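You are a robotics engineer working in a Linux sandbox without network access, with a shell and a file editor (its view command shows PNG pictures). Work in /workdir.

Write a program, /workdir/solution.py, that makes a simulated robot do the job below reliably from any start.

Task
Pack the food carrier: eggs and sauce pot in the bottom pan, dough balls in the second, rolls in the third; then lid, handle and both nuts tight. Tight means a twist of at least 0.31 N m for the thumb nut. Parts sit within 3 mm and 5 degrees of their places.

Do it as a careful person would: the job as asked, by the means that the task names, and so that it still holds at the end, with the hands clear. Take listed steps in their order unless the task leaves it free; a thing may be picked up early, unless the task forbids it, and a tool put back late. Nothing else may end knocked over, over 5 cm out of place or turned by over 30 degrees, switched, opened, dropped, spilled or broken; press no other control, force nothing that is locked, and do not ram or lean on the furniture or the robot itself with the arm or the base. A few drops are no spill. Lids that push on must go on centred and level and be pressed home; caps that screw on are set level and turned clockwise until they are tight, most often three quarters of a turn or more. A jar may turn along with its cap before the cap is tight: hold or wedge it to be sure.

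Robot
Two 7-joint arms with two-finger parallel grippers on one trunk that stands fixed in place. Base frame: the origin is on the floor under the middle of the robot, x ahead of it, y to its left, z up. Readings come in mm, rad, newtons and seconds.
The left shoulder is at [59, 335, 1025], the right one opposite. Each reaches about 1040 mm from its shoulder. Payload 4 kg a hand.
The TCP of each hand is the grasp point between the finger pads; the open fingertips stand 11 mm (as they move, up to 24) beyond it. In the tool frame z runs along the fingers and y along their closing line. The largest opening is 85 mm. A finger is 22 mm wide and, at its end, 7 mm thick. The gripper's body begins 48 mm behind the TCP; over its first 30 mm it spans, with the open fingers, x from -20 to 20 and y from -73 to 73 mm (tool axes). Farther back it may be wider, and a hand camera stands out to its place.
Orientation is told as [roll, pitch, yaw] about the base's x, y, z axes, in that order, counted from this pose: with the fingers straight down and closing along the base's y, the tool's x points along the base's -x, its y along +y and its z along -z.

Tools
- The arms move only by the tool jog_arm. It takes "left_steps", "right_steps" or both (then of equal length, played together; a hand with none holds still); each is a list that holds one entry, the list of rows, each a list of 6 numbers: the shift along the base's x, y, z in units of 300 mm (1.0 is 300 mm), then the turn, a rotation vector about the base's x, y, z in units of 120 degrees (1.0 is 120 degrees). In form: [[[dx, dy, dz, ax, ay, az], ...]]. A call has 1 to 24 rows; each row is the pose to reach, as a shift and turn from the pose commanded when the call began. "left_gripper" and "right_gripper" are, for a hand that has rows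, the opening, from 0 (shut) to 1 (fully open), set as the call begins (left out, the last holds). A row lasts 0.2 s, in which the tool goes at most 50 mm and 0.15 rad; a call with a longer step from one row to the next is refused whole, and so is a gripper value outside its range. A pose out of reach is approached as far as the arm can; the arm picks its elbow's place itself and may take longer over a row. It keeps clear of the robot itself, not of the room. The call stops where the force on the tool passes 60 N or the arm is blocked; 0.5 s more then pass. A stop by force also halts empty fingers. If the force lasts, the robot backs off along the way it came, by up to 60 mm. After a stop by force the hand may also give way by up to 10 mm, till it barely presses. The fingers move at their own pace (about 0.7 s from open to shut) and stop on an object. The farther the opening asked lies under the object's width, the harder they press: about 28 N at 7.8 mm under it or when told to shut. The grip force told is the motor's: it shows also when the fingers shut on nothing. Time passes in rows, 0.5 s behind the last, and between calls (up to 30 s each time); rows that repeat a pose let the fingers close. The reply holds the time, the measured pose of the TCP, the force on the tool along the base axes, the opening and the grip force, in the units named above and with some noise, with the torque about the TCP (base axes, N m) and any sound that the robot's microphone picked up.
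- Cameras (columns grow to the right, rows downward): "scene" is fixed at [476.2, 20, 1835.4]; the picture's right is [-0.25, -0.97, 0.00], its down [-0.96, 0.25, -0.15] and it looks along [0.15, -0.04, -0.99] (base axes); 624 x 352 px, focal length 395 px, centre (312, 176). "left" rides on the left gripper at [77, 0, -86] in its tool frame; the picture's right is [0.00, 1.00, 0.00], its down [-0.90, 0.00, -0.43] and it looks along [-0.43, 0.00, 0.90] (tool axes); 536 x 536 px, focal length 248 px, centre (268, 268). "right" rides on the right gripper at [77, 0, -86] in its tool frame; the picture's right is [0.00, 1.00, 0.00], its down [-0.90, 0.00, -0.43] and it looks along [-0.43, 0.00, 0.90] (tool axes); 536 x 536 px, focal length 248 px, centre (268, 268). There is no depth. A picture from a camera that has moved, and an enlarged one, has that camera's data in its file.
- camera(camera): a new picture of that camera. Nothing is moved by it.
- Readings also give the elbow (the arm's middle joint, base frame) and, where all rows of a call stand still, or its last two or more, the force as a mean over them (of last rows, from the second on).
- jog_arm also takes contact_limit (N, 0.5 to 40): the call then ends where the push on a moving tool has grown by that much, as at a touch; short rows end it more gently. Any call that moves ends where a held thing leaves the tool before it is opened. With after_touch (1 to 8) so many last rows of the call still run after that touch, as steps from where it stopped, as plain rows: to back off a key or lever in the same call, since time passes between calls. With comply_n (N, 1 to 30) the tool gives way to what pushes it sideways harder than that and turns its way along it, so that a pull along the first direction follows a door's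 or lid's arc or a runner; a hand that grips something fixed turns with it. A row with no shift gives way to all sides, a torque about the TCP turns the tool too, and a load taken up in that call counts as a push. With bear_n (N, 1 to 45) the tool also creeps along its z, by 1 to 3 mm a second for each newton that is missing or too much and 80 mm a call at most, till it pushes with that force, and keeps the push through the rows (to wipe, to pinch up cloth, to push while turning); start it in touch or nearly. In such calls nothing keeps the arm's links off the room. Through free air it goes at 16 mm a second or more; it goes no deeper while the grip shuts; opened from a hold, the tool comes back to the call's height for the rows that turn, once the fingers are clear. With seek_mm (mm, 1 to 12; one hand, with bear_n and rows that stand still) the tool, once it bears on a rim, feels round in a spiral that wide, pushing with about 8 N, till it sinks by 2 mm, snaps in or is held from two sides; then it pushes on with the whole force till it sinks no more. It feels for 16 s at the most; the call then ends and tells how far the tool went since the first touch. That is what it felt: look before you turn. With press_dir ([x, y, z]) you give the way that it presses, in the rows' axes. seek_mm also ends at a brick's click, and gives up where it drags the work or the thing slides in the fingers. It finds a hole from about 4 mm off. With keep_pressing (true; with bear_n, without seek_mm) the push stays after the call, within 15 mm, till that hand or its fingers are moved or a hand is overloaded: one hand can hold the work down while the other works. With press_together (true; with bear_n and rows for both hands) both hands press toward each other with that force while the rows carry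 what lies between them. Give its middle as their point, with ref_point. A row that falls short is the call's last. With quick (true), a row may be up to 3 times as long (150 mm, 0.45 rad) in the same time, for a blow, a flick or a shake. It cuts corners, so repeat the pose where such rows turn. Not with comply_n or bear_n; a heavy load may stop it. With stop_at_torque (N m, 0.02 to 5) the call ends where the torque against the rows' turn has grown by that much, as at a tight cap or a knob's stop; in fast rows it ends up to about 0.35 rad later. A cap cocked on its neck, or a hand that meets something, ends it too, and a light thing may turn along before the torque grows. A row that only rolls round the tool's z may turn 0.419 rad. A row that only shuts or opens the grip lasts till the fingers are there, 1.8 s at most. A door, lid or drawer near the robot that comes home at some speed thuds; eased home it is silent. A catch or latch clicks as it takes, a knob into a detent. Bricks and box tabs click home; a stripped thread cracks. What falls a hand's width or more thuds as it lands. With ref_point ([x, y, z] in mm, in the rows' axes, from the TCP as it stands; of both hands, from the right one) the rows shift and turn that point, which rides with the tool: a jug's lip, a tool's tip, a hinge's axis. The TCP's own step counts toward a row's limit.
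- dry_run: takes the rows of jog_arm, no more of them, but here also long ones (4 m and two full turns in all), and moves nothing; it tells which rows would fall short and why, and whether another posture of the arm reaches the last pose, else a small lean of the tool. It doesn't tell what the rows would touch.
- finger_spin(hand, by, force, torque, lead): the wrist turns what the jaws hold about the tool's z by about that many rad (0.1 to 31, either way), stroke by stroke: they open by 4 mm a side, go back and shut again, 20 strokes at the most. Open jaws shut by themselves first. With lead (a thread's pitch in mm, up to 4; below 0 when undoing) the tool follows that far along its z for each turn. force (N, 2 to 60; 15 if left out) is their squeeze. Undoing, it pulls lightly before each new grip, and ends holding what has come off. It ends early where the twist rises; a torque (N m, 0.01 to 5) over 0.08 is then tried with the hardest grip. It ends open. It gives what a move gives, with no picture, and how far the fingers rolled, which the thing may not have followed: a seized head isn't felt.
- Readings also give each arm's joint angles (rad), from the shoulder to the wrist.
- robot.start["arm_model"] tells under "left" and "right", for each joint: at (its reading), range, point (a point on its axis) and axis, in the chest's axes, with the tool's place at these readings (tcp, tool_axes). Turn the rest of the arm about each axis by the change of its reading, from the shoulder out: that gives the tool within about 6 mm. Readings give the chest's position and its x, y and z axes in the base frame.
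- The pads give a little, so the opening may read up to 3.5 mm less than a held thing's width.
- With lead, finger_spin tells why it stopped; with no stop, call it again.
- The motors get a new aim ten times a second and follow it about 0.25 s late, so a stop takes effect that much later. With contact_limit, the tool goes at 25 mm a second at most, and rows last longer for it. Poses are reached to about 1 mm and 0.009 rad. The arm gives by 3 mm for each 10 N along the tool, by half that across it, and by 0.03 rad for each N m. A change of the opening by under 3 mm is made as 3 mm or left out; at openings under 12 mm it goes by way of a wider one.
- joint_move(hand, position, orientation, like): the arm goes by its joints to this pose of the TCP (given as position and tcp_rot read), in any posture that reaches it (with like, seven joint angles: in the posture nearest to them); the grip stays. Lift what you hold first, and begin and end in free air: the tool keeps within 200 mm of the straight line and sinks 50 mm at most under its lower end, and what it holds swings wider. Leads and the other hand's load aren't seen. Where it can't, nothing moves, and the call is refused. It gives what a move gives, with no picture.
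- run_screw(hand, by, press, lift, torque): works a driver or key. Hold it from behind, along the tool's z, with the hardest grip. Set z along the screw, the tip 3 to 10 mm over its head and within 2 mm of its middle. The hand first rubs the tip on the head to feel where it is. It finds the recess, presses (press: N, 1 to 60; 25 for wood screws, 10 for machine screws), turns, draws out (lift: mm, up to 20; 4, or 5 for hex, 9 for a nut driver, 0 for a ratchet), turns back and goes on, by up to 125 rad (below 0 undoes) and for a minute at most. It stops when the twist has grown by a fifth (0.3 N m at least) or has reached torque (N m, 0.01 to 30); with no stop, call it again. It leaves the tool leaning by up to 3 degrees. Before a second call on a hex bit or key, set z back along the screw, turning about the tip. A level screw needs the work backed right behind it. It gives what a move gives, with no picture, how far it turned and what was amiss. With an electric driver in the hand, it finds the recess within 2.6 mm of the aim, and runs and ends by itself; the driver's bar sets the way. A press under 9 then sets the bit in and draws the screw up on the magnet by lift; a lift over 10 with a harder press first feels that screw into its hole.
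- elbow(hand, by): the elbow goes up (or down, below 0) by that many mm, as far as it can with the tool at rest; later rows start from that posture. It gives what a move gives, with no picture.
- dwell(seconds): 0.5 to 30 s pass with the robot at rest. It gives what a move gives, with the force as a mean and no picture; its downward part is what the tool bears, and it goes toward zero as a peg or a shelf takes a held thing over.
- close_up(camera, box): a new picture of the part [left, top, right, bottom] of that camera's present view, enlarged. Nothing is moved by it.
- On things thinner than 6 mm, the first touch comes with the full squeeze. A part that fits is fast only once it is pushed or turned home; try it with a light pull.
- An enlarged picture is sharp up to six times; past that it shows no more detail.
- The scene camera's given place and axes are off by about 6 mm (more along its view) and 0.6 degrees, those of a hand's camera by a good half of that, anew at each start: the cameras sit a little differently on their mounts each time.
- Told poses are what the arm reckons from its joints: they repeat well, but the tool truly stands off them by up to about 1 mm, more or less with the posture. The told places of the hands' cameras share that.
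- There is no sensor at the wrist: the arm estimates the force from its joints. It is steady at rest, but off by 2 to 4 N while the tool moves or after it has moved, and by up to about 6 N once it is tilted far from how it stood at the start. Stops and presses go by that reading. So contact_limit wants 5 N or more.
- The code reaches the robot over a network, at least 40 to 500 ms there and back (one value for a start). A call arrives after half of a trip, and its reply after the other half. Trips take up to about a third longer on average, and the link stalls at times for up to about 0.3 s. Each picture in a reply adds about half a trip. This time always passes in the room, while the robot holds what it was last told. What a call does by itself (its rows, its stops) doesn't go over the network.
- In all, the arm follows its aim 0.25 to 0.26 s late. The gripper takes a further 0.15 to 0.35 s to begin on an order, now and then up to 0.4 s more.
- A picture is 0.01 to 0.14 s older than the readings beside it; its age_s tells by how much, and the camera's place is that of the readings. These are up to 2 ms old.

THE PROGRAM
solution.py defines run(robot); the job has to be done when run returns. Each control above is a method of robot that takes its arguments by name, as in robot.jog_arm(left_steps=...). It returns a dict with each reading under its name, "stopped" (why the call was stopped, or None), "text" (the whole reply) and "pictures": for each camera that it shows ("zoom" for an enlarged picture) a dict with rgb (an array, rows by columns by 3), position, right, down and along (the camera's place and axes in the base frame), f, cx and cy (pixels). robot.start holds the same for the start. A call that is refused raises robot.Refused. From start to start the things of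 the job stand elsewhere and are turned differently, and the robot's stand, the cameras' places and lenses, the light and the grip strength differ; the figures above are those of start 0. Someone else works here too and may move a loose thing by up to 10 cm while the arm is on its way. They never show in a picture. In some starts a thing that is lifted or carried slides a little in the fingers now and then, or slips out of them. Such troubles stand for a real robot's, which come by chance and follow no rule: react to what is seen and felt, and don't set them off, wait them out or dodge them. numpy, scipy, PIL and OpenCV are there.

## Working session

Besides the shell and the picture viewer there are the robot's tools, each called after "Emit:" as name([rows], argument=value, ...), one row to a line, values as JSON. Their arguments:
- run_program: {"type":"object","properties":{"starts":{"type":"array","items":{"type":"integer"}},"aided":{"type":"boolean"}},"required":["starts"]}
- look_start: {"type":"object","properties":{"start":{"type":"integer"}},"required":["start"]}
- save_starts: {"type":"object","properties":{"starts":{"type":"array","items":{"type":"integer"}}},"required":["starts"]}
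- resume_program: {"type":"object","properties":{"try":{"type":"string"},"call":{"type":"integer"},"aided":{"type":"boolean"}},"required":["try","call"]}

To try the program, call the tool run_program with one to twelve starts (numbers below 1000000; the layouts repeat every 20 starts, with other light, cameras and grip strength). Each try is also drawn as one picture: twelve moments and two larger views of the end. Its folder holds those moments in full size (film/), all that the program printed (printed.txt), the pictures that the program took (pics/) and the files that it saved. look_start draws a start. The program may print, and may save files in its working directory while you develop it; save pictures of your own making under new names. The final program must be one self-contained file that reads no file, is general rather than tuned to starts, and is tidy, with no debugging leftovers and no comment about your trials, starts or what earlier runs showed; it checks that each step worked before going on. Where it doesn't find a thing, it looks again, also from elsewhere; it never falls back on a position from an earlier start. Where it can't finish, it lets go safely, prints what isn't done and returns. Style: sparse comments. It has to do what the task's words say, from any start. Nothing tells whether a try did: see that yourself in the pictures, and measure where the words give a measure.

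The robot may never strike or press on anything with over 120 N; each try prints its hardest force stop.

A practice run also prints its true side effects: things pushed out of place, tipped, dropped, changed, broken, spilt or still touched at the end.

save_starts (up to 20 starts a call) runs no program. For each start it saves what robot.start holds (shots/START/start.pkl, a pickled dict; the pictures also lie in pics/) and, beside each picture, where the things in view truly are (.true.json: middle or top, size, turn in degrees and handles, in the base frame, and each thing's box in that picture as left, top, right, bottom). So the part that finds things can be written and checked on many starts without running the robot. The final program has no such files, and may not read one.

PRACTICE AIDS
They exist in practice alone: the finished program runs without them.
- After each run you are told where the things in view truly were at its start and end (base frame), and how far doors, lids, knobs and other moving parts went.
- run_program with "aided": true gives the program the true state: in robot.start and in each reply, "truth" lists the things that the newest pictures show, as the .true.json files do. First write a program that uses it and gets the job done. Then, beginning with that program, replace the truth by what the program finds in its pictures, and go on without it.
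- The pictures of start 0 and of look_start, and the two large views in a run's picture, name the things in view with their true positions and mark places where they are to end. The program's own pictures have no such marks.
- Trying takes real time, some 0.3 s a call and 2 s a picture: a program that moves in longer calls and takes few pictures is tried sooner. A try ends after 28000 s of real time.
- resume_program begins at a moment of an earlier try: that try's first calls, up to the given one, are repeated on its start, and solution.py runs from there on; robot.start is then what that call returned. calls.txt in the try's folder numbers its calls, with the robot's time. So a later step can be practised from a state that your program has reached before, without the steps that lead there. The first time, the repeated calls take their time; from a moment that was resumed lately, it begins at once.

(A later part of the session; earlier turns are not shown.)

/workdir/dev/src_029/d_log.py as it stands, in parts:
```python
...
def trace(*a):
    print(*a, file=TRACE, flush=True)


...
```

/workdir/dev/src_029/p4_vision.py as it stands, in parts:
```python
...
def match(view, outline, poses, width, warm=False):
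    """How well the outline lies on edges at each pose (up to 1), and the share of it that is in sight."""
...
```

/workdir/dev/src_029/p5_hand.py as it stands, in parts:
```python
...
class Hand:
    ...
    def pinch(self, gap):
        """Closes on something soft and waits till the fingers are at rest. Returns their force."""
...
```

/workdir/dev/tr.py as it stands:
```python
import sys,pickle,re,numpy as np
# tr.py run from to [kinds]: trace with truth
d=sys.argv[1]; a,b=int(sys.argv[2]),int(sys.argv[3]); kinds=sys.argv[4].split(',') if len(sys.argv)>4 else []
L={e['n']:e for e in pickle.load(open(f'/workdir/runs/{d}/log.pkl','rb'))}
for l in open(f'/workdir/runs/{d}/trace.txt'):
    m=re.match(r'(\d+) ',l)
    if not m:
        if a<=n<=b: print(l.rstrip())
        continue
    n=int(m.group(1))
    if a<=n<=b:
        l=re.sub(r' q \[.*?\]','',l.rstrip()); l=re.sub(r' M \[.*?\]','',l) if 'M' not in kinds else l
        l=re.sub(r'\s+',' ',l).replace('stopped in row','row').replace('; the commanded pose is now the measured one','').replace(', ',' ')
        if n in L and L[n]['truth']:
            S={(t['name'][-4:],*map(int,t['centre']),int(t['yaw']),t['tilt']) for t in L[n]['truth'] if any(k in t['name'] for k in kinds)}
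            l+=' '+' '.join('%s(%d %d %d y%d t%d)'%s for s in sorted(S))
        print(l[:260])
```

```bash
cd /workdir && sed -n '139p' runs/033_start207/trace.txt; grep -c "pinch.*STOP" runs/0[12]*/trace.txt runs/033*/trace.txt | grep -v ":0"; grep -h "pinch.*STOP" runs/0[123]*/trace.txt | sed -E 's/ q \[[^]]*\]//; s/ M \[[^]]*\]//' | cut -c1-260 | head -20; cat dev/gripmodel.py | head -60; cat dev/x_soft2.py | head -60
```

```text
139 269.7 jog r pack/pick/take/pinch/set_gap 1 p [671.5, -255.8, 762.9] [  0.1  29.8 180. ] F [1.6, 0.1, 1.5] M [0.26, 0.34, -0.17] gap 40.1 0.1 q [0.2, 0.8, 0.1, 1.8, 0.5, -0.0, -0.7] STOP stopped in row 1 (right hand): the held thing left the tool; the commanded pose is now the 
runs/025_start1/trace.txt:3
runs/025_start33/trace.txt:5
runs/025_start54/trace.txt:2
runs/025_start6/trace.txt:1
runs/025_start70/trace.txt:1
runs/025_start9/trace.txt:1
runs/027_start1/trace.txt:3
runs/027_start201/trace.txt:1
runs/027_start202/trace.txt:1
runs/027_start33/trace.txt:5
runs/027_start70/trace.txt:1
runs/033_start205/trace.txt:2
runs/033_start207/trace.txt:1
runs/033_start209/trace.txt:2
runs/033_start210/trace.txt:1
runs/033_start33/trace.txt:4
128 207.0 jog r pack/pick/take/pinch/set_gap 1 p [671.8, -182.8, 762.5] [   0.1   30.  -179.9] F [-0.9, -0.5, 1.1] gap 40.5 1.5 STOP stopped in row 1 (right hand): the held thing left the tool; the commanded pose is now the 
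147 234.5 jog r pack/pick/take/pinch/set_gap 1 p [671.3, -257.4, 762.3] [   0.5   30.2 -179.6] F [-0.1, -2.2, 1.8] gap 40.5 0.8 STOP stopped in row 1 (right hand): the held thing left the tool; the commanded pose is now the 
226 343.4 jog r pack/pick/take/pinch 3 p [667.5, -345.7, 755.6] [ -0.4  30.1 178.7] F [-0.4, -0.7, 0.2] gap 61.6 1.7 STOP stopped in row 3 (right hand): the held thing left the tool; the commanded pose is now the 
128 214.2 jog r pack/pick/take/pinch 3 p [673.0, -183.5, 763.0] [  0.   29.8 179.9] F [0.6, -0.2, -0.4] gap 40.8 1.4 STOP stopped in row 3 (right hand): the held thing left the tool; the commanded pose is now the 
147 243.3 jog r pack/pick/take/pinch/set_gap 1 p [672.6, -257.3, 762.2] [  0.   30.2 179.9] F [1.1, -0.5, -0.7] gap 40.4 1.0 STOP stopped in row 1 (right hand): the held thing left the tool; the commanded pose is now the 
227 360.6 jog r pack/pick/take/pinch/set_gap 1 p [669.3, -346.9, 755.6] [ -0.2  30.  179.5] F [0.1, -0.6, -0.5] gap 61.6 5.9 STOP stopped in row 1 (right hand): the held thing left the tool; the commanded pose is now the 
228 361.5 jog r pack/pick/take/pinch 3 p [669.4, -347.0, 754.7] [ -0.2  30.1 179.5] F [0.1, -0.4, 0.0] gap 69.9 0.0 STOP stopped in row 3 (right hand): the held thing left the tool; the commanded pose is now the 
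229 363.1 jog r pack/pick/take/pinch 3 p [669.2, -346.7, 754.4] [ -0.3  30.2 179.5] F [-0.6, -1.7, 0.9] gap 61.6 2.3 STOP stopped in row 3 (right hand): the held thing left the tool; the commanded pose is now the 
105 179.2 jog r pack/pick/take/pinch/set_gap 1 p [676.8, -107.8, 763.7] [   0.1   18.1 -164.6] F [-0.7, 0.6, 2.2] gap 40.3 1.3 STOP stopped in row 1 (right hand): the held thing left the tool; the commanded pose is now the 
124 205.1 jog r pack/pick/take/pinch/set_gap 1 p [672.2, -182.5, 762.0] [   0.1   29.9 -179.9] F [1.3, 1.0, 1.2] gap 40.3 1.9 STOP stopped in row 1 (right hand): the held thing left the tool; the commanded pose is now the 
143 230.8 jog r pack/pick/take/pinch/set_gap 1 p [672.7, -181.4, 762.7] [  0.2  29.9 179.8] F [-0.4, 1.2, 0.3] gap 40.3 1.0 STOP stopped in row 1 (right hand): the held thing left the tool; the commanded pose is now the 
120 231.8 jog r pack/pick/take/pinch/set_gap 1 p [672.8, -181.7, 761.7] [ -0.2  29.9 179.8] F [0.6, 0.6, -0.7] gap 40.0 1.8 STOP stopped in row 1 (right hand): the held thing left the tool; the commanded pose is now the 
145 280.9 jog r pack/pick/take/pinch 3 p [671.7, -256.6, 761.9] [   0.4   30.  -179.7] F [1.1, -1.7, -0.8] gap 40.6 1.7 STOP stopped in row 1 (right hand): the held thing left the tool; the commanded pose is now the 
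120 195.9 jog r pack/pick/take/pinch/set_gap 1 p [671.5, -182.4, 762.5] [ -0.3  30.  179.8] F [-0.4, -0.8, 2.0] gap 40.7 1.9 STOP stopped in row 1 (right hand): the held thing left the tool; the commanded pose is now the 
139 223.3 jog r pack/pick/take/pinch/set_gap 1 p [672.1, -257.5, 762.4] [  0.   29.9 179.9] F [0.4, -1.5, 0.2] gap 40.5 1.3 STOP stopped in row 1 (right hand): the held thing left the tool; the commanded pose is now the 
216 334.8 jog r pack/pick/take/pinch 3 p [667.7, -345.7, 755.1] [ -0.1  30.1 179.2] F [1.1, -2.3, 0.9] gap 61.6 2.2 STOP stopped in row 3 (right hand): the held thing left the tool; the commanded pose is now the 
127 210.0 jog r pack/pick/take/pinch 3 p [673.1, -182.1, 760.5] [  -0.1   30.2 -165.1] F [-0.3, -0.8, 1.6] gap 40.3 1.3 STOP stopped in row 1 (right hand): the held thing left the tool; the commanded pose is now the 
137 295.8 jog r pack/pick/take/pinch 3 p [673.1, -182.3, 761.6] [  0.   30.2 180. ] F [-1.2, 2.0, -0.5] gap 40.0 0.7 STOP stopped in row 3 (right hand): the held thing left the tool; the commanded pose is now the 
135 228.7 jog r pack/pick/take/pinch/set_gap 1 p [676.5, -108.3, 763.8] [  -0.1   18.1 -165. ] F [0.7, -1.4, -1.4] gap 49.1 0.1 STOP stopped in row 1 (right hand): the held thing left the tool; the commanded pose is now the 
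136 230.4 jog r pack/pick/take/pinch 3 p [676.3, -108.3, 763.4] [  -0.1   18.1 -165. ] F [1.2, -1.2, -2.0] gap 40.4 1.0 STOP stopped in row 3 (right hand): the held thing left the tool; the commanded pose is now the 
import pickle, cv2, numpy as np, glob
from scipy.spatial.transform import Rotation as Rot
from scipy.optimize import least_squares
from scipy.sparse import lil_matrix
np.set_printoptions(suppress=True,linewidth=200,precision=2)
s,c=np.sin(np.radians(25.5)),np.cos(np.radians(25.5))
CAMR=np.array([[0,1,0],[-c,0,-s],[-s,0,c]]).T; CAMP=np.array([77.,0,-86]); F=248.2
def proj(X,m):
    v=(X-CAMP-m[:3])@(CAMR@Rot.from_rotvec(m[3:6]).as_matrix())
    return 268+F*v[...,:2]/v[...,2:]
def back(uv,x,m):
    d=CAMR@np.r_[(np.array(uv)-268)/F,1]; p=CAMP+m[:3]
    return p+d*(x-p[0])/d[0]
m0=np.array([.2,-.2,.7,0,0,0])
# dark side lies to the right when walking from a to b in the picture
seg=[((161,310),(175,310),11,11),((177.3,313),(181.5,333),9,-7),((180,347),(153.5,410),-11,-11),((141.3,420),(164,476),17.7,17.7),
     ((209,442.5),(236,442.5),11,11),((243,444),(262,450.5),11,11),
     ((108.5,369),(127,345),8,8),((56,396.8),(77,391),8,8)]
S=np.array([[back(a,xa,m0),back(b,xb,m0)] for a,b,xa,xb in seg])
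T=np.linspace(0,1,6)
def pts(S):
    P=(S[:,None,0]*(1-T)[:,None]+S[:,None,1]*T[:,None]).reshape(-1,3); D=np.repeat(S[:,1]-S[:,0],len(T),0)
    D=D/np.linalg.norm(D,axis=1)[:,None]
    return np.vstack([P,P*[1,-1,1]]),np.vstack([D,-D*[1,-1,1]])
def normals(P,D,m):
    uv=proj(P,m); t=proj(P+.1*D,m)-uv; t/=np.linalg.norm(t,axis=1)[:,None]
    return uv,np.c_[t[:,1],-t[:,0]]
def samp(g,uv): 
    uv=(uv-.5).astype(np.float32); return cv2.remap(g,uv[...,0],uv[...,1],cv2.INTER_CUBIC,borderMode=cv2.BORDER_REPLICATE)
def coarse(g,P,D):
    b=cv2.GaussianBlur(np.log(g+20),(0,0),1.5); uv,n=normals(P,D,np.zeros(6))
    G=np.stack(np.meshgrid(*[np.arange(-12,12.1,.8)]*3),-1).reshape(-1,3)
    v=(P[None]-CAMP-G[:,None])@CAMR; uv=268+F*v[...,:2]/v[...,2:]
    sc=np.clip(samp(b,uv+2.5*n)-samp(b,uv-2.5*n),-.5,.8).mean(1)
    return np.r_[G[sc.argmax()],0,0,0]
def measure(g,P,D,m,w):
    uv,n=normals(P,D,m); o=np.arange(-w-1,w+1.01,.25); t=np.c_[-n[:,1],n[:,0]]
    pr=np.mean([samp(g,uv[:,None]+n[:,None]*o[:,None]+t[:,None]*k) for k in(-1,0,1)],0)
    d=pr[:,4:]-pr[:,:-4]; o=o[2:-2]
    i=np.clip(d.argmax(1),1,len(o)-2); r=np.arange(len(i)); a,b,cc=d[r,i-1],d[r,i],d[r,i+1]
    off=o[i]+.25*np.clip(.5*(a-cc)/np.minimum(a-2*b+cc,-1e-6),-1,1)
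    return uv+n*off[:,None],n,b>10
ims=[]
for d in sorted(glob.glob('shots/*')):
    st=pickle.load(open(d+'/start.pkl','rb'))
    for sd in('left','right'): ims.append((d+sd,cv2.GaussianBlur(st['pictures'][sd]['rgb'].astype(np.float32).mean(2),(0,0),.6)))
P,D=pts(S)
M=np.array([coarse(g,P,D) for _,g in ims]); print(M.mean(0),M.std(0))
M=np.c_[M,np.zeros(len(M))]
SIG=np.array([3,3,3,.005,.005,.005,.3])
for it,w in enumerate((4,3,2,2,1.5,1.5,1.5)):
    P,D=pts(S); obs=[measure(g,P,D,m,w) for (_,g),m in zip(ims,M)]
    S0=S.copy(); ns=S.size
    E=np.array([o[0] for o in obs]); N=np.array([o[1] for o in obs]); OK=np.array([o[2] for o in obs])
    Wt=np.ones(OK.shape)
    def res(x):
        S=x[:ns].reshape(S0.shape); M=x[ns:].reshape(-1,7); P,_=pts(S)
        R=CAMR@Rot.from_rotvec(M[:,3:6]).as_matrix()
        v=np.einsum('ipk,ikl->ipl',P[None]-CAMP-M[:,None,:3],R); uv=268+F*v[...,:2]/v[...,2:]
        r=(((uv-E)*N).sum(2)+M[:,6:7])*OK/.15


def soft_test(robot):
    job = Job(robot)
    for hand in job.hands:
        hand.unfold()
    job.survey()
    hand = job.hands[1]
    def true(thing):
        hand.look(thing.place + 20 * UP, 2)
        name = {'ball': 'dough ball', 'roll': 'knotted roll'}[thing.kind]
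        t = min([t for t in STATE['truth'] if t['name'] == name], key=lambda t: norm(np.array(t['centre']) - thing.place))
        return t
    def cycle(thing, name, ask, wedge=False, pitch=24, wide=64, yaw=180):
        t = true(thing)
        at = np.array([*t['centre'][:2], 728.])
        if norm((at - thing.place)[:2]) > 10:
            trace('RES', name, STATE['calls'], 'displaced', t['centre'], t['tilt'])
            return
        T = upright(at, yaw - PINCH[thing.kind][0] * (thing.kind != 'roll')) @ food_grip(thing.kind, pitch)
        if thing.kind == 'roll':
            T = upright(at, 90) @ food_grip('roll', pitch)
        out = []
        def rec(stop):
            out.append('%.1f/%.1f%s' % (hand.gap, hand.squeeze, '!' if stop else ''))
        hand.move(at_height(T, hand.place[2]), gap=wide)
        t0 = STATE['reply']['time_s']
        if wedge:
            hand.set_gap(ask)
            out.append('free %.1f' % hand.gap)
            hand.move(shifted(T, 20 * UP))
            rec(hand.jog([difference(hand.pose, P) for P in divided([hand.pose, T], 4)]))
            out.append('Fz %.1f' % hand.force[2])
        else:
            hand.move(T, step=8, rest=1)
            t0 = STATE['reply']['time_s']
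            rec(hand.jog([np.zeros(6)], ask))
            out.append('t %.1f' % (STATE['reply']['time_s'] - t0))
        calm = 0
        for k in range(8):
            g = hand.gap
            stop = hand.jog([np.zeros(6)])
            rec(stop)
            calm = calm + 1 if abs(hand.gap - g) < 0.7 and hand.squeeze < 6.5 and not stop else 0
            if calm >= 1:
                break
        out.append('up')
        rec(hand.jog([np.r_[0, 0, 6 * k, 0, 0, 0] for k in range(1, 4)]))
        rec(hand.jog([np.r_[x, y, z, 0, 0, 0] for x, y, z in ((0, 0, 20), (20, 0, 20), (0, 0, 20), (0, 20, 20), (0, 0, 20), (0, 0, 0))]))
        t = true(thing)
        up = t['centre'][2] - (745 if thing.kind == 'ball' else 748)
        out.append('lag %.0f' % (hand.place[2] - T[2, 3] - up))
        hand.follow([shifted(at_height(T, hand.place[2]), -max(up - 2, 0) * UP)], step=8)
        hand.set_gap(wide)
        hand.follow([shifted(T, 38 * UP)], step=20)
        trace('RES', name, STATE['calls'], *out)
    balls = sorted(job.all('ball'), key=lambda t: -t.place[1])
    for k, thing in enumerate(balls):
        job.travel(hand, upright(thing.place + 45 * UP, 180) @ food_grip('ball', 24), 60)
        for rep in range(6):
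```

```bash
cd /workdir && python3 dev/tr.py 033_start207 130 160 ball | grep -v jog | cut -c1-250; sed -n '137,146p' runs/033_start207/calls.txt; ls runs/033_start207/pics | sed -n '1,3p'
```

```text
131 None camera right pack/look_into_pan/look ball(678 -257 745 y-84 t18) ball(760 25 808 y-71 t27) ball(792 77 808 y-25 t27)
132 None close_up right pack/look_into_pan/look ball(678 -257 745 y-84 t18) ball(760 25 808 y-71 t27) ball(792 77 808 y-25 t27)
134 None camera right pack/pick/look ball(678 -257 745 y-84 t18) ball(760 25 808 y-71 t27) ball(792 77 808 y-25 t27)
136 None camera right pack/pick/look ball(678 -257 745 y-84 t18) ball(760 25 808 y-71 t27) ball(792 77 808 y-25 t27)
148 None camera right pack/look ball(760 25 808 y-71 t27) ball(792 77 808 y-25 t27) ball(808 16 878 y-98 t17)
154 None camera right pack/look_into_pan/look ball(760 25 808 y-71 t27) ball(792 77 808 y-25 t27) ball(811 16 808 y-95 t27)
155 None close_up right pack/look_into_pan/look ball(760 25 808 y-71 t27) ball(792 77 808 y-25 t27) ball(811 16 808 y-95 t27)
158 None camera left stack_pan/measure_carrier/look ball(760 25 808 y-71 t27) ball(792 77 808 y-25 t27) ball(811 16 808 y-95 t27)
159 None close_up left stack_pan/measure_carrier/look ball(760 25 808 y-71 t27) ball(792 77 808 y-25 t27) ball(811 16 808 y-95 t27)
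160 None close_up left stack_pan/measure_carrier/look ball(760 25 808 y-71 t27) ball(792 77 808 y-25 t27) ball(811 16 808 y-95 t27)
137 265.0 s jog_arm
138 267.3 s jog_arm
139 269.7 s jog_arm
140 271.1 s jog_arm
141 272.6 s jog_arm
142 274.0 s jog_arm
143 275.7 s jog_arm
144 277.1 s jog_arm
145 278.5 s jog_arm
146 280.0 s jog_arm
000_left.json
000_left.png
000_right.json
```

```bash
cd /workdir && printf 'def run(robot):\n    pass\n' > solution.py
```

```text
(no output)
```

Emit:
resume_program(try="033_start207", call=141)

```text
start 207: the program ran to its end; ended at 273 s after 0 calls; force stops 0; side effects: carrier ball broken; carrier ball is still touched; picture: runs/034_start207/film.png
truly, at the start (base frame, mm): stacking pan middle [629.0, 305.0, 757.0], turned -90.0 degrees; stacking pan middle [799.0, 305.0, 757.0], turned -90.0 degrees; boiled egg middle [594.0, -113.0, 748.0], turned -88.0 degrees; boiled egg middle [594.0, -198.0, 748.0], turned -88.0 degrees; sauce pot middle [594.0, -280.0, 747.0], turned -90.0 degrees; dough ball middle [678.0, -107.0, 745.0], turned -84.0 degrees; dough ball middle [678.0, -182.0, 745.0], turned -84.0 degrees; dough ball middle [678.0, -257.0, 745.0], turned -84.0 degrees; knotted roll middle [674.0, -345.0, 748.0], turned -90.0 degrees; knotted roll middle [764.0, -345.0, 748.0], turned -90.0 degrees; carrier lid middle [804.0, -175.0, 742.0], turned -90.0 degrees; carrier handle middle [744.0, 450.0, 763.0], turned 0.0 degrees; thumb nut middle [614.0, 140.0, 736.0], turned -90.0 degrees; thumb nut middle [614.0, 75.0, 736.0], turned -90.0 degrees; carrier parts board middle [714.0, 40.0, 725.0], turned -90.0 degrees; bottom pan middle [789.0, 40.0, 839.0], turned -90.0 degrees
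truly, at the end (base frame, mm): stacking pan middle [629.0, 305.0, 757.0], turned -90.0 degrees; stacking pan middle [790.0, 40.0, 818.0], turned -90.0 degrees; boiled egg middle [787.0, 66.0, 759.0], turned -113.0 degrees; boiled egg middle [816.0, 14.0, 759.0], turned 164.0 degrees; dough ball middle [760.0, 25.0, 808.0], turned -71.0 degrees; dough ball middle [792.0, 77.0, 808.0], turned -25.0 degrees; dough ball middle [679.0, -256.0, 745.0], turned -85.0 degrees; knotted roll middle [674.0, -345.0, 748.0], turned -90.0 degrees; knotted roll middle [764.0, -345.0, 748.0], turned -90.0 degrees; carrier lid middle [804.0, -175.0, 742.0], turned -90.0 degrees; carrier handle middle [744.0, 450.0, 763.0], turned 0.0 degrees; thumb nut middle [614.0, 140.0, 736.0], turned -90.0 degrees; thumb nut middle [614.0, 75.0, 736.0], turned -90.0 degrees; carrier parts board middle [714.0, 40.0, 725.0], turned -90.0 degrees; bottom pan middle [789.0, 40.0, 839.0], turned -90.0 degrees
```

Emit:
resume_program(try="033_start207", call=138)

```text
start 207: the program ran to its end; ended at 268 s after 0 calls; force stops 0; side effects: none; picture: runs/035_start207/film.png
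truly, at the start (base frame, mm): stacking pan middle [629.0, 305.0, 757.0], turned -90.0 degrees; stacking pan middle [799.0, 305.0, 757.0], turned -90.0 degrees; boiled egg middle [594.0, -113.0, 748.0], turned -88.0 degrees; boiled egg middle [594.0, -198.0, 748.0], turned -88.0 degrees; sauce pot middle [594.0, -280.0, 747.0], turned -90.0 degrees; dough ball middle [678.0, -107.0, 745.0], turned -84.0 degrees; dough ball middle [678.0, -182.0, 745.0], turned -84.0 degrees; dough ball middle [678.0, -257.0, 745.0], turned -84.0 degrees; knotted roll middle [674.0, -345.0, 748.0], turned -90.0 degrees; knotted roll middle [764.0, -345.0, 748.0], turned -90.0 degrees; carrier lid middle [804.0, -175.0, 742.0], turned -90.0 degrees; carrier handle middle [744.0, 450.0, 763.0], turned 0.0 degrees; thumb nut middle [614.0, 140.0, 736.0], turned -90.0 degrees; thumb nut middle [614.0, 75.0, 736.0], turned -90.0 degrees; carrier parts board middle [714.0, 40.0, 725.0], turned -90.0 degrees; bottom pan middle [789.0, 40.0, 839.0], turned -90.0 degrees
truly, at the end (base frame, mm): stacking pan middle [629.0, 305.0, 757.0], turned -90.0 degrees; stacking pan middle [790.0, 40.0, 818.0], turned -90.0 degrees; boiled egg middle [787.0, 66.0, 759.0], turned -113.0 degrees; boiled egg middle [816.0, 14.0, 759.0], turned 164.0 degrees; dough ball middle [760.0, 25.0, 808.0], turned -71.0 degrees; dough ball middle [792.0, 77.0, 808.0], turned -25.0 degrees; dough ball middle [678.0, -257.0, 745.0], turned -84.0 degrees; knotted roll middle [674.0, -345.0, 748.0], turned -90.0 degrees; knotted roll middle [764.0, -345.0, 748.0], turned -90.0 degrees; carrier lid middle [804.0, -175.0, 742.0], turned -90.0 degrees; carrier handle middle [744.0, 450.0, 763.0], turned 0.0 degrees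; thumb nut middle [614.0, 140.0, 736.0], turned -90.0 degrees; thumb nut middle [614.0, 75.0, 736.0], turned -90.0 degrees; carrier parts board middle [714.0, 40.0, 725.0], turned -90.0 degrees; bottom pan middle [789.0, 40.0, 839.0], turned -90.0 degrees
```

```bash
cd /workdir; sed -n 60,120p dev/x_soft2.py; grep -l "^RES" runs/*/trace.txt; grep -h "^RES" $(grep -l "^RES" runs/*/trace.txt | tail -2) | cut -c1-200 | head -70
```

```text
        for rep in range(6):
            if k == 0:
                cycle(thing, 'w39', 39, wedge=True)
                cycle(thing, 'w37', 37.5, wedge=True)
            elif k == 1:
                cycle(thing, 'd40', 40)
                cycle(thing, 'd40wide', 40, wide=80)
            else:
                cycle(thing, 'd39', 39)
                cycle(thing, 'd39wide', 39, wide=80)
    job.travel(hand, hand.station)


_run = soft_test
runs/019_start1/trace.txt
runs/019_start2/trace.txt
runs/019_start4/trace.txt
runs/019_start5/trace.txt
runs/019_start6/trace.txt
runs/019_start7/trace.txt
runs/019_start8/trace.txt
runs/019_start9/trace.txt
runs/020_start1/trace.txt
runs/020_start6/trace.txt
runs/020_start9/trace.txt
runs/021_start1/trace.txt
runs/021_start6/trace.txt
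runs/021_start9/trace.txt
runs/024_start1/trace.txt
runs/024_start2/trace.txt
runs/024_start6/trace.txt
runs/024_start9/trace.txt
RES w39 19 free 39.2 40.9/4.0 Fz 9.3 40.9/3.0 up 39.2/0.0! 39.2/0.0 lag 19
RES w37 31 free 37.3 39.2/5.4 Fz 9.8 38.9/4.8 up 38.3/2.5! 38.3/2.5 lag 7
RES w39 43 free 39.2 40.3/3.4 Fz 6.2 40.0/2.2 up 39.6/1.9! 39.6/1.6 lag 3
RES w37 56 free 37.6 39.6/4.4 Fz 9.7 38.9/3.0 38.9/2.5 up 38.9/2.4 38.9/2.4 lag 4
RES w39 71 free 39.6 40.0/2.8 Fz 4.4 41.9/0.1! 49.1/0.1 40.0/1.2 40.0/1.6 up 40.0/1.1 40.0/1.9 lag 1
RES w37 84 free 37.6 39.6/5.3 Fz 9.2 38.9/2.7 38.9/2.5 up 38.3/2.3 38.3/1.7 lag 5
RES w39 97 free 39.2 35.3/16.7 Fz 3.5 39.6/0.8! 39.6/1.0 up 39.6/0.0 39.6/1.1 lag -1
RES w37 109 free 37.6 38.9/3.8 Fz 5.5 38.3/2.6 up 38.0/0.9 38.0/1.3 lag 3
RES w39 121 free 39.2 40.0/2.4 Fz 4.1 39.6/1.5 up 39.2/0.7 39.6/0.9 lag 3
RES w37 133 free 37.3 38.3/3.1 Fz 6.5 38.0/2.1 up 38.0/1.1 38.0/1.7 lag 4
RES w39 145 free 38.9 39.6/2.3 Fz 5.9 39.6/2.1 up 39.2/0.7 39.2/0.6 lag 2
RES w37 157 free 37.3 38.3/3.9 Fz 6.9 38.3/3.1 up 37.6/1.4 37.6/1.4 lag 4
RES d40 169 40.0/3.3 t 1.2 40.0/1.8 up 40.0/2.5 40.0/1.3 lag 1
RES d40wide 180 40.0/1.9 t 2.0 40.0/1.7 up 40.0/2.1 40.0/2.2 lag 1
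RES d40 191 40.9/2.3 t 1.2 40.9/1.4 up 40.3/1.7 40.3/1.3 lag 0
RES d40wide 202 40.9/1.1 t 2.2 40.9/1.3 up 40.9/1.9 40.9/1.5 lag -0
RES d40 213 40.0/1.7 t 1.6 40.0/1.9 up 40.0/1.8 40.0/1.4 lag 0
RES d40wide 224 40.3/1.3 t 1.8 40.3/1.3 up 40.3/1.3 40.3/0.9 lag 1
RES d40 235 40.9/1.0 t 1.4 40.9/1.1 up 40.9/1.0 40.9/1.5 lag -0
RES d40wide 246 40.0/2.4 t 1.6 40.0/1.6 up 39.6/1.5 39.6/1.8 lag 1
RES d40 257 40.9/1.9 t 1.2 40.3/1.5 up 40.3/0.9 40.3/1.7 lag 0
RES d40wide 269 49.7/0.3! t 2.3 40.9/1.5 40.9/0.6 up 40.3/1.1 40.3/1.5 lag 1
RES d40 280 40.3/3.9 t 1.2 40.0/1.6 up 40.0/1.2 40.0/1.7 lag 1
RES d40wide 291 40.0/1.6 t 1.7 40.0/1.1 up 40.0/1.7 40.0/1.8 lag 0
RES d39 303 39.6/2.7 t 1.3 40.0/2.0 up 39.6/2.4 39.6/1.2 lag -0
RES d39wide 314 39.6/1.9 t 1.4 40.0/2.2 up 39.6/1.9 39.6/2.4 lag 0
RES d39 325 39.6/2.0 t 1.4 39.6/2.1 up 39.6/1.6 39.6/1.7 lag -1
RES d39wide 336 40.0/1.7 t 1.6 40.0/2.2 up 40.0/1.8 40.0/2.4 lag -0
RES d39 347 40.0/2.0 t 1.3 40.0/1.8 up 40.0/1.2 40.0/2.1 lag -0
RES d39wide 358 39.2/3.2 t 1.7 39.2/2.7 up 39.2/1.8 39.2/2.2 lag 0
RES d39 369 40.0/1.9 t 1.4 40.0/2.1 up 40.0/1.6 40.0/1.2 lag 0
RES d39wide 380 39.6/2.4 t 1.6 39.6/2.8 up 39.6/2.4 39.6/2.2 lag -0
RES d39 391 40.0/2.5 t 1.2 39.6/2.2 up 39.6/1.7 39.6/1.8 lag 1
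RES d39wide 402 39.2/0.6! t 2.5 39.2/0.3 up 39.2/0.5 39.2/1.3 lag 0
RES d39 413 38.3/1.7 t 1.4 38.3/0.8 up 38.3/0.9 38.3/1.6 lag -0
RES d39wide 424 39.2/1.1 t 1.7 39.2/1.4 up 39.2/0.6 39.2/0.7 lag 0
RES w39 19 free 39.4 41.0/4.7 Fz 11.7 41.0/3.5 up 39.4/0.0! 39.4/0.1 lag 18
RES w37 31 free 37.1 38.6/4.4 Fz 13.6 38.6/4.3 up 37.8/2.4 37.4/1.5 lag 10
RES w39 44 free 39.8 32.8/11.5 Fz 7.4 39.8/0.8 39.8/1.9 up 39.8/0.5 39.8/1.0 lag -0
RES w37 56 free 37.4 38.6/4.6 Fz 11.4 38.2/2.8 up 37.8/1.5 37.8/1.8 lag 1
RES w39 68 free 38.6 39.8/2.6 Fz 5.3 39.8/1.8 up 39.4/1.0 39.4/1.0 lag 3
RES w37 80 free 37.1 38.6/4.7 Fz 10.7 38.6/5.3 up 37.1/0.1 37.1/0.1 lag 18
RES w39 92 free 39.4 40.2/3.0 Fz 6.7 40.2/2.9 up 39.4/0.0 39.4/0.1 lag 17
RES w37 104 free 37.1 38.2/3.5 Fz 8.9 37.8/3.7 up 37.4/1.1 37.4/1.4 lag 4
RES w39 116 free 39.8 39.8/0.3 Fz 0.6 39.8/0.3 up 39.8/0.8 39.8/1.3 lag -1
RES w37 128 free 37.1 38.2/3.6 Fz 5.4 38.2/2.7 up 37.4/1.2 37.4/1.5 lag 4
RES w39 140 free 39.8 39.4/0.1 Fz 1.7 39.8/0.7 up 39.8/0.9 39.8/0.3 lag -3
RES w37 152 free 37.1 37.8/2.5 Fz 6.5 37.8/2.1 up 37.4/0.9 37.4/0.4 lag 5
RES d40 164 41.0/1.2 t 2.3 41.0/1.3 up 41.0/1.4 41.0/1.0 lag 1
RES d40wide 175 41.0/1.8! t 2.5 40.6/2.2 up 40.6/1.6 40.6/1.6 lag 0
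RES d40 187 41.0/1.5 t 1.5 40.6/1.6! 40.6/1.5 up 40.6/1.9 40.6/1.6 lag 1
RES d40wide 198 41.0/1.4 t 1.7 41.0/1.3 up 41.0/1.1 41.0/1.5 lag 0
RES d40 210 39.4/11.5 t 1.4 40.6/0.5! 40.6/0.6 up 40.6/0.4 40.6/0.1 lag 0
RES d40wide 222 33.5/9.0 t 2.4 40.2/0.3! 40.6/0.9 up 40.2/0.3 40.2/0.1 lag 0
RES d40 233 40.6/0.5 t 1.4 40.6/0.5 up 40.6/0.5 40.6/0.7 lag 0
RES d40wide 244 41.0/1.4 t 1.7 41.0/0.9 up 41.0/1.5 41.0/1.0 lag 1
RES d40 255 40.6/0.1! t 2.5 41.0/0.6 up 41.0/0.6 41.0/0.7 lag 0
RES d40wide 267 34.3/0.1 t 2.0 40.6/0.4! 40.6/1.2 up 40.6/0.4 40.6/1.2 lag 1
RES d40 278 40.6/0.6 t 1.4 40.6/1.1 up 40.6/1.1 40.6/1.1 lag 0
RES d40wide 289 38.6/2.3 t 1.6 38.6/1.7 up 38.6/1.1 38.6/1.6 lag 0
RES d39 301 40.2/2.6 t 1.6 40.2/1.8 up 40.2/2.3 40.2/2.0 lag 1
RES d39wide 313 34.3/16.4 t 1.9 39.8/1.0! 39.8/0.8 up 39.8/1.1 39.8/1.1 lag 0
RES d39 324 39.4/1.9 t 1.7 39.4/1.0 up 39.4/1.8 39.4/1.2 lag 1
RES d39wide 335 39.8/1.6 t 1.7 39.4/0.9 up 39.4/0.8 39.4/0.5 lag 0
RES d39 346 39.4/0.6 t 1.7 39.8/0.7 up 39.8/1.1 39.8/0.6 lag 1
RES d39wide 357 39.8/1.0 t 1.8 39.8/1.1 up 39.8/0.9 39.8/1.2 lag 0
RES d39 368 39.4/0.7 t 1.7 39.4/1.3 up 39.4/1.3 39.4/1.7 lag 0
RES d39wide 379 39.4/1.2 t 1.9 39.4/1.1 up 39.4/1.0 39.4/0.4 lag 0
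RES d39 390 39.4/1.2 t 2.3 39.4/1.4 up 39.4/0.7 39.4/1.8 lag 1
RES d39wide 401 39.4/1.6 t 2.1 39.4/1.6 up 39.4/0.5 39.4/1.0 lag 1
```

```bash
cd /workdir && cat > tmp/pin.py <<'EOF'
import re,glob,sys,collections
import numpy as np
def rows(f):
    out=[];t0=0
    for l in open(f):
        m=re.match(r'(\d+) ([\d.]+) jog (\w) (\S*) (\d+) p (\[.*?\]) (\[.*?\]) F (\[.*?\]).*gap ([\d.]+) ([\d.]+)',l)
        if m:
            t=float(m[2]); out.append(dict(n=int(m[1]),t=t,dt=t-t0,side=m[3],tag=m[4],rows=int(m[5]),p=eval(m[6]),F=eval(m[8]),gap=float(m[9]),f=float(m[10]),stop='STOP' in l)); t0=t
    return out
if __name__=='__main__':
  for f in sorted(glob.glob('runs/02[57]*/trace.txt')+glob.glob('runs/033*/trace.txt')):
    R=rows(f); s=[]
    for i,r in enumerate(R):
        if r['tag'].endswith('pinch/set_gap'):
            j=i+1
            while j<len(R) and R[j]['tag'].endswith('pinch'): j+=1
            s.append('%.1fs '%r['dt']+' '.join('%.1f/%.1f%s'%(x['gap'],x['f'],'!'*x['stop']) for x in R[i:j]))
    print(f[5:-10],' | '.join(s))
  G=[r['gap'] for f in glob.glob('runs/0[23]*/trace.txt') for r in rows(f) if r['tag'].endswith('take_nut/set_gap') and r['gap']>33]
  print(len(G),np.percentile(G,[0,1,50,99,100]))
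EOF
python3 tmp/pin.py
```

```text
025_start1 1.4s 40.0/2.2 40.0/1.8 40.0/1.7 | 2.1s 40.5/1.5! 40.5/1.2 40.5/0.5 | 2.0s 40.5/0.8! 40.5/1.4 40.5/1.2 | 1.4s 62.1/3.6 62.1/3.4 62.1/3.8 | 1.4s 59.6/18.4 61.6/1.7! 61.6/2.1 61.6/2.0
025_start27 1.6s 38.3/3.4 38.3/2.8 38.3/3.0 | 1.4s 38.9/2.8 38.9/2.8 38.9/2.9 | 1.2s 40.0/2.2 40.0/1.5 40.0/2.2 | 1.5s 60.0/4.4 60.0/5.0 60.0/5.0 | 1.1s 61.5/3.3 61.5/3.4 61.5/3.8
025_start33 1.2s 40.4/2.6 40.4/2.0 40.4/1.4 | 1.2s 38.7/16.6 40.8/1.4! 40.8/1.3 40.8/0.9 | 2.0s 40.4/1.0! 40.4/1.5 40.4/0.7 | 2.7s 60.8/3.4 60.5/2.5 60.5/2.3 | 2.4s 61.6/5.9! 69.9/0.0! 61.6/2.3! 61.6/1.8 61.6/2.2
025_start48 1.3s 39.6/2.8 39.6/1.7 39.6/2.1 | 1.3s 40.0/2.3 40.0/1.8 40.0/2.0 | 1.5s 39.6/0.9 39.6/0.9 39.6/0.6 | 1.3s 40.4/1.8 40.4/2.0 40.4/1.7 | 1.6s 61.6/3.7 61.6/3.6 61.6/3.7 | 1.3s 61.6/4.1 62.0/3.0 62.0/3.3
025_start54 2.1s 40.3/1.3! 40.3/2.1 40.3/1.2 | 2.3s 40.3/1.9! 40.3/1.5 40.3/1.5 | 2.0s 40.3/2.5 40.3/1.4 40.3/1.8 | 1.4s 61.7/3.7 61.7/3.4 61.7/3.5 | 1.4s 61.7/3.8 61.9/3.5 61.9/3.4
025_start6 1.2s 40.0/2.4 40.0/1.8 40.0/1.3 | 2.4s 40.3/1.0! 40.3/2.4 40.3/1.8 | 2.2s 40.3/1.7 40.3/1.8 40.3/1.7 | 1.2s 61.9/4.1 61.9/3.0 61.9/3.8 | 1.2s 61.9/4.3 61.9/3.3 61.9/4.1
025_start70 1.4s 39.6/4.3 39.1/2.0 39.1/1.9 | 2.2s 40.0/1.8! 40.0/2.0 40.0/1.7 | 1.4s 40.5/1.5 40.5/1.2 40.5/1.4 | 1.5s 61.6/3.1 61.6/3.7 61.6/3.7 | 1.7s 61.6/3.3 61.6/3.8 61.6/3.2
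025_start9 1.7s 40.2/2.2 40.2/1.5 40.2/1.7 | 1.7s 40.6/1.8 40.6/1.5 40.6/1.7 | 2.0s 40.2/0.7 40.6/1.7! 40.6/1.5 40.6/2.0 | 1.5s 61.6/3.3 61.6/3.6 61.6/3.9 | 1.6s 62.0/3.3 62.0/2.9 62.0/3.6
027_start1 1.2s 40.0/2.2 40.0/1.8 40.0/1.7 | 2.2s 40.7/1.9! 40.5/1.0 40.5/1.3 | 2.1s 40.5/1.3! 40.5/1.3 40.5/1.6 | 1.3s 62.1/3.8 62.1/3.4 62.1/4.1 | 1.4s 59.1/18.3 61.6/2.2! 61.6/1.9 61.6/2.5
027_start201 1.1s 40.3/2.3 40.3/1.9 40.3/1.3 | 2.0s 40.0/0.3 40.3/1.3! 40.3/1.2 40.3/1.7 | 1.3s 40.3/1.9 40.3/1.4 40.3/1.2 | 1.4s 61.9/3.0 61.9/2.8 61.9/3.1 | 1.4s 61.9/3.4 61.9/3.3 61.9/3.6
027_start202 1.8s 40.5/1.8 40.5/1.1 40.5/1.6 | 1.6s 40.7/1.7 40.0/0.7! 40.0/1.0 40.0/0.8 | 1.6s 40.5/2.2 40.7/1.9 40.5/1.2 | 1.8s 62.0/3.5 62.0/3.2 62.0/3.6 | 1.6s 62.5/3.4 62.0/3.8 62.0/2.9
027_start203 2.0s 40.3/1.5 40.3/1.9 40.3/1.7 | 1.7s 40.1/1.7 40.1/2.4 40.1/2.7 | 1.2s 40.3/2.0 40.3/1.5 40.3/1.5 | 1.4s 61.9/3.5 61.9/2.9 61.9/3.2 | 1.5s 62.4/3.7 62.4/3.1 61.9/3.0 | 1.2s 62.4/3.8 61.9/2.9 61.9/2.8
027_start33 2.4s 49.1/0.1! 40.4/1.0! 40.8/0.9 40.8/0.4 | 1.2s 40.4/2.4 40.4/1.2 40.4/1.8 | 2.4s 40.4/0.4! 40.4/1.3 40.4/0.7 | 1.8s 60.8/1.7 61.2/0.5! 60.1/5.5 63.2/2.0 61.6/2.2! 61.6/2.5 61.6/2.1
027_start70 1.7s 39.1/2.3 39.1/2.5 39.1/2.3 | 2.2s 49.2/0.4 40.0/1.8 40.0/2.0 40.0/1.8 | 1.5s 39.6/0.8 39.6/0.9 39.6/1.1 | 2.4s 40.0/1.9! 40.0/1.8 40.0/1.8 | 1.6s 61.6/3.0 61.6/3.0 61.6/3.7 | 1.6s 61.6/3.3 61.6/3.4 61.6/3.3
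033_start204 1.3s 39.9/2.3 39.9/1.9 39.9/1.3 | 1.3s 40.3/1.4 40.3/1.8 40.3/2.2 | 1.3s 39.9/1.9 39.9/2.4 39.9/2.3 | 1.4s 61.7/3.3 62.0/3.6 62.0/3.6 | 1.5s 61.7/3.4 61.7/3.9 61.7/3.8
033_start205 2.2s 35.7/0.1! 39.4/1.4 39.4/1.0 39.4/0.9 | 1.2s 40.5/2.2 40.5/1.9 40.5/2.4 | 2.2s 44.5/2.1 47.6/1.9! 40.8/1.0 40.8/1.0 40.8/1.0 | 1.4s 61.5/3.8 61.5/3.7 61.5/3.7 | 1.5s 61.2/3.5 61.5/4.2 61.5/3.6
033_start206 1.5s 40.0/1.6 40.0/1.9 40.0/1.5 | 1.3s 40.7/2.1 40.7/1.6 40.7/1.2 | 1.4s 40.3/2.1 40.3/2.3 40.3/1.9 | 1.5s 61.4/3.6 61.4/3.6 61.4/3.5 | 1.3s 62.2/2.9 62.2/4.0 62.2/3.5
033_start207 1.6s 40.1/2.8 39.5/2.0 40.1/2.2 | 1.5s 40.5/1.8 40.5/1.8 40.5/1.4 | 2.4s 40.1/0.1! 40.1/0.5 40.1/0.5 | 1.7s 38.4/1.5 38.4/1.0 38.4/1.4 | 1.7s 61.6/3.4 61.6/3.8 61.6/3.1 | 1.7s 61.6/3.2 61.6/3.6 61.6/4.0
033_start208 1.4s 40.0/2.3 40.0/2.0 40.0/2.2 | 1.3s 40.5/2.0 40.5/1.9 40.5/2.2 | 1.1s 40.0/2.4 40.0/2.0 40.0/3.0 | 1.2s 62.0/3.4 62.0/3.6 62.0/3.9 | 1.4s 61.6/3.6 61.6/3.4 61.6/3.7
033_start209 1.3s 40.9/2.9 40.2/2.2 40.2/1.6 | 2.0s 35.3/11.4 40.2/1.5! 40.2/1.3 40.2/1.1 | 2.3s 43.0/6.3! 40.9/1.7 40.9/1.6 40.9/1.2 | 1.3s 62.3/3.5 62.3/4.1 62.3/3.1 | 1.5s 62.3/3.9 62.3/3.3 62.3/3.2
033_start210 1.5s 40.8/2.8 40.5/1.6 40.5/1.4 | 1.5s 41.2/2.0 40.8/0.8! 40.8/1.7 40.8/1.5 | 1.7s 40.5/2.1 40.5/2.2 40.5/1.9 | 1.8s 62.0/3.6 62.0/2.8 62.0/3.0 | 1.6s 62.0/4.5 62.0/4.1 62.0/3.9
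033_start33 1.2s 40.0/2.3 40.0/1.6 40.0/1.3 | 2.2s 40.4/0.9! 40.4/1.0 40.4/1.1 | 1.2s 40.4/2.5 40.4/1.7 40.4/1.7 | 2.3s 62.0/6.8 63.6/7.3! 61.6/1.4! 61.6/1.7 61.6/2.0 | 2.3s 63.6/0.1 61.2/2.1! 61.2/2.1 61.2/1.8
1111 [37.4 37.5 38.  38.7 38.9]
```

```bash
cd /workdir && sed -n 1,200p dev/x_soft.py | grep -n "cycle(\|def \|jog\|set_gap" | head -40; for r in 019_start1 020_start6 021_start9; do echo $r; grep -h "^RES" runs/$r/trace.txt | cut -c1-190 | head -24; done
```

```text
3:def soft_test(robot):
9:    def grip(pitch, height, deep, width, aside=3):
12:    def cycle(thing, name, pitch=25, height=17.5, deep=6, ask=35, wide=58, turn=0, speed=2, width=41):
21:        def rec(stop):
23:        rec(hand.jog([np.r_[0, 0, speed * k, 0, 0, 0] for k in range(1, 7)], ask))
25:            rec(hand.jog([np.zeros(6)]))
31:        hand.set_gap(wide)
38:                cycle(thing, 'b35')
39:                cycle(thing, 'b35fast', speed=3.5, height=16.5)
41:                cycle(thing, 'r60', ask=60, wide=85, width=62, height=15)
42:                cycle(thing, 'r58', ask=58, wide=85, width=62, height=14, speed=3.5)
019_start1
RES ball direct 181 37.3/4.5(1.3s z+0.6) up 37.3/4.7 
RES ball steps 207 46.5/0.0(1.2s z-0.1) 40.0/16.8(0.9s z+0.6) 37.3/16.9(1.4s z+0.1) up 38.0/0.1 LOST
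RES ball deep 159 38.9/2.5(1.4s z-1.1) up 38.9/1.5 
RES ball direct 207 38.4/3.0(1.2s z+0.5) up 38.0/1.6 
RES ball steps 169 46.5/0.0(1.2s z-0.1) 42.3/0.0(1.1s z+0.0) 46.0/1.2!(2.0s z+0.2) up 38.9/1.7 
RES ball deep 175 39.1/0.7!(2.2s z-0.3) up 39.1/0.8 
RES ball steps 200 46.0/0.1(1.2s z+0.2) 42.3/1.1(1.3s z+0.0) 46.0/1.7!(1.8s z+0.7) up 38.4/0.1 LOST
RES ball deep 175 38.0/1.9(1.6s z+0.5) up 38.0/1.1 LOST
RES ball direct 183 37.5/1.5(1.4s z-0.1) up 37.3/1.4 
RES ball steps 152 46.0/0.1(1.2s z+0.0) 42.1/0.0(1.3s z+0.0) 48.1/0.5!(1.8s z+0.3) up 37.5/0.1 LOST
RES ball deep 195 38.4/0.3(1.2s z+0.0) up 38.4/0.0 LOST
RES ball direct 182 35.6/17.0(1.2s z+0.2) up 37.5/0.0 LOST
RES ball deep 170 38.0/4.1(1.4s z+0.5) up 37.5/3.6 
RES ball direct 197 36.8/5.0(1.4s z+0.5) up 36.8/4.2 
RES ball steps 168 46.5/0.0(1.2s z-0.5) 42.8/0.7(0.9s z+0.1) 36.8/5.7(1.2s z+0.1) up 36.8/4.0 
RES ball deep 177 39.1/1.4!(2.1s z+0.1) up 39.1/1.2 
RES ball direct 158 38.9/1.9(1.1s z+0.3) up 38.4/1.2 LOST
RES ball steps 174 46.0/0.0(1.3s z+0.9) 42.3/0.2(1.0s z+0.0) 38.0/4.7(1.0s z+0.0) up 38.0/0.1 LOST
RES roll direct 180 62.3/7.8!(2.5s z+1.1) up 60.5/3.0 
RES roll near 180 74.1/0.0(1.2s z+0.1) 62.8/2.9(1.2s z+1.7) up 62.3/2.8 
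RES roll deep 180 62.8/3.9(1.2s z+1.5) up 62.3/1.7 
RES roll back 181 74.1/0.1(1.2s z+0.1) 62.3/2.7(1.4s z+2.3) up 62.3/1.9 
RES roll high 181 62.3/3.1(1.4s z+1.1) up 62.3/2.2 
RES roll direct 181 62.3/3.4(1.4s z+1.6) up 62.3/1.8 
020_start6
RES burst 20 41.6/1.1! 41.6/1.4 41.6/0.9
RES burst 33 42.5/0.1 41.2/0.3! 40.9/0.9
RES burst 46 41.2/0.6 41.2/0.6 41.2/0.4
RES base 54 41.2/0.6 41.2/0.6 41.2/0.8
RES tip 62 41.6/0.7 41.6/0.2 41.6/0.4
RES high 70 41.2/0.0 41.2/0.1 41.2/0.1
RES low 78 40.0/1.5 40.0/1.0 40.0/0.8
RES diag 86 41.9/1.1! 41.9/1.0 41.9/0.9
RES flat 94 40.9/0.4 40.9/0.4 40.9/0.3
RES rise 102 41.2/0.3 41.2/0.5 41.2/0.4
RES edge 110 41.2/0.4 41.2/0.7 41.2/0.2
RES cross 118 41.6/0.5 41.6/0.5 41.6/1.0
RES deep 126 41.6/0.1 41.6/0.3 41.6/0.0
RES firm 134 36.4/3.3 36.4/3.1 36.4/3.9
RES firmer 142 36.0/3.9 36.0/4.0 36.0/4.1
RES base 150 41.6/0.7 41.6/0.5 41.6/0.2
RES tip 158 41.6/0.0 41.6/0.0 41.6/0.1
RES high 166 41.6/0.0 41.6/0.1 41.6/0.0
RES low 174 41.6/0.5 41.6/0.4 41.6/0.0
RES diag 182 41.6/1.8 41.2/1.1 41.2/1.0
RES flat 190 41.2/0.4 41.2/0.2 41.2/0.3
RES rise 198 41.2/0.5 41.2/0.2 41.2/0.1
RES edge 206 41.6/0.1 41.6/0.5 41.6/0.4
RES cross 214 41.6/0.6 41.6/1.1 41.6/1.1
021_start9
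RES b35 17 37.1/4.6 37.1/4.9 37.1/4.7 lag 4.1
RES b35fast 27 35.1/0.0! 35.1/0.1 35.1/0.0 lag 21.2
RES b35 37 36.7/4.4 36.7/3.6 36.7/3.9 lag 1.0
RES b35fast 47 34.7/0.0! 34.7/0.0 34.7/0.1 lag 21.2
RES b35 57 36.7/5.1 36.7/5.4 36.7/4.6 lag 1.0
RES b35fast 67 36.7/4.4 36.7/3.6 36.7/4.3 lag 3.4
RES b35 77 37.1/4.0 37.1/3.9 36.7/4.0 lag 2.3
RES b35fast 87 37.1/4.7 37.1/4.2 37.1/4.2 lag 6.6
RES b35 97 36.7/5.0 36.7/4.4 36.7/4.3 lag 4.4
RES b35fast 107 36.7/4.5 36.7/4.2 36.7/4.4 lag 3.8
RES b35 118 37.1/5.3 37.1/4.3 37.1/4.5 lag 3.2
RES b35fast 128 36.7/5.2 36.7/5.0 36.7/5.5 lag 6.1
RES b35 138 37.1/5.2 37.1/5.5 37.1/5.2 lag 3.9
RES b35fast 148 35.1/9.5 35.1/0.0! 35.1/0.1 lag 20.1
RES b35 158 37.1/4.5 37.1/4.1 37.1/4.3 lag 0.5
RES b35fast 168 37.4/4.2 37.4/4.8 37.4/4.2 lag 3.5
RES b35 178 37.1/5.6 37.1/5.0 37.1/5.1 lag 2.7
RES b35fast 188 37.1/4.8 37.1/5.2 37.1/5.2 lag 5.0
RES b35 198 35.9/20.6 36.3/0.1! 34.3/22.8 lag 11.4
RES b35fast 208 35.1/0.0! 35.1/0.1 35.1/0.0 lag 20.1
RES b35 219 37.1/4.8 37.1/4.8 37.1/5.2 lag 5.2
RES b35fast 229 36.7/4.8 36.7/4.9 36.7/5.2 lag 4.6
RES b35 239 37.1/3.8 37.1/4.5 37.1/4.6 lag 4.3
RES b35fast 249 37.1/4.4 37.1/4.7 37.1/4.0 lag 4.4
```

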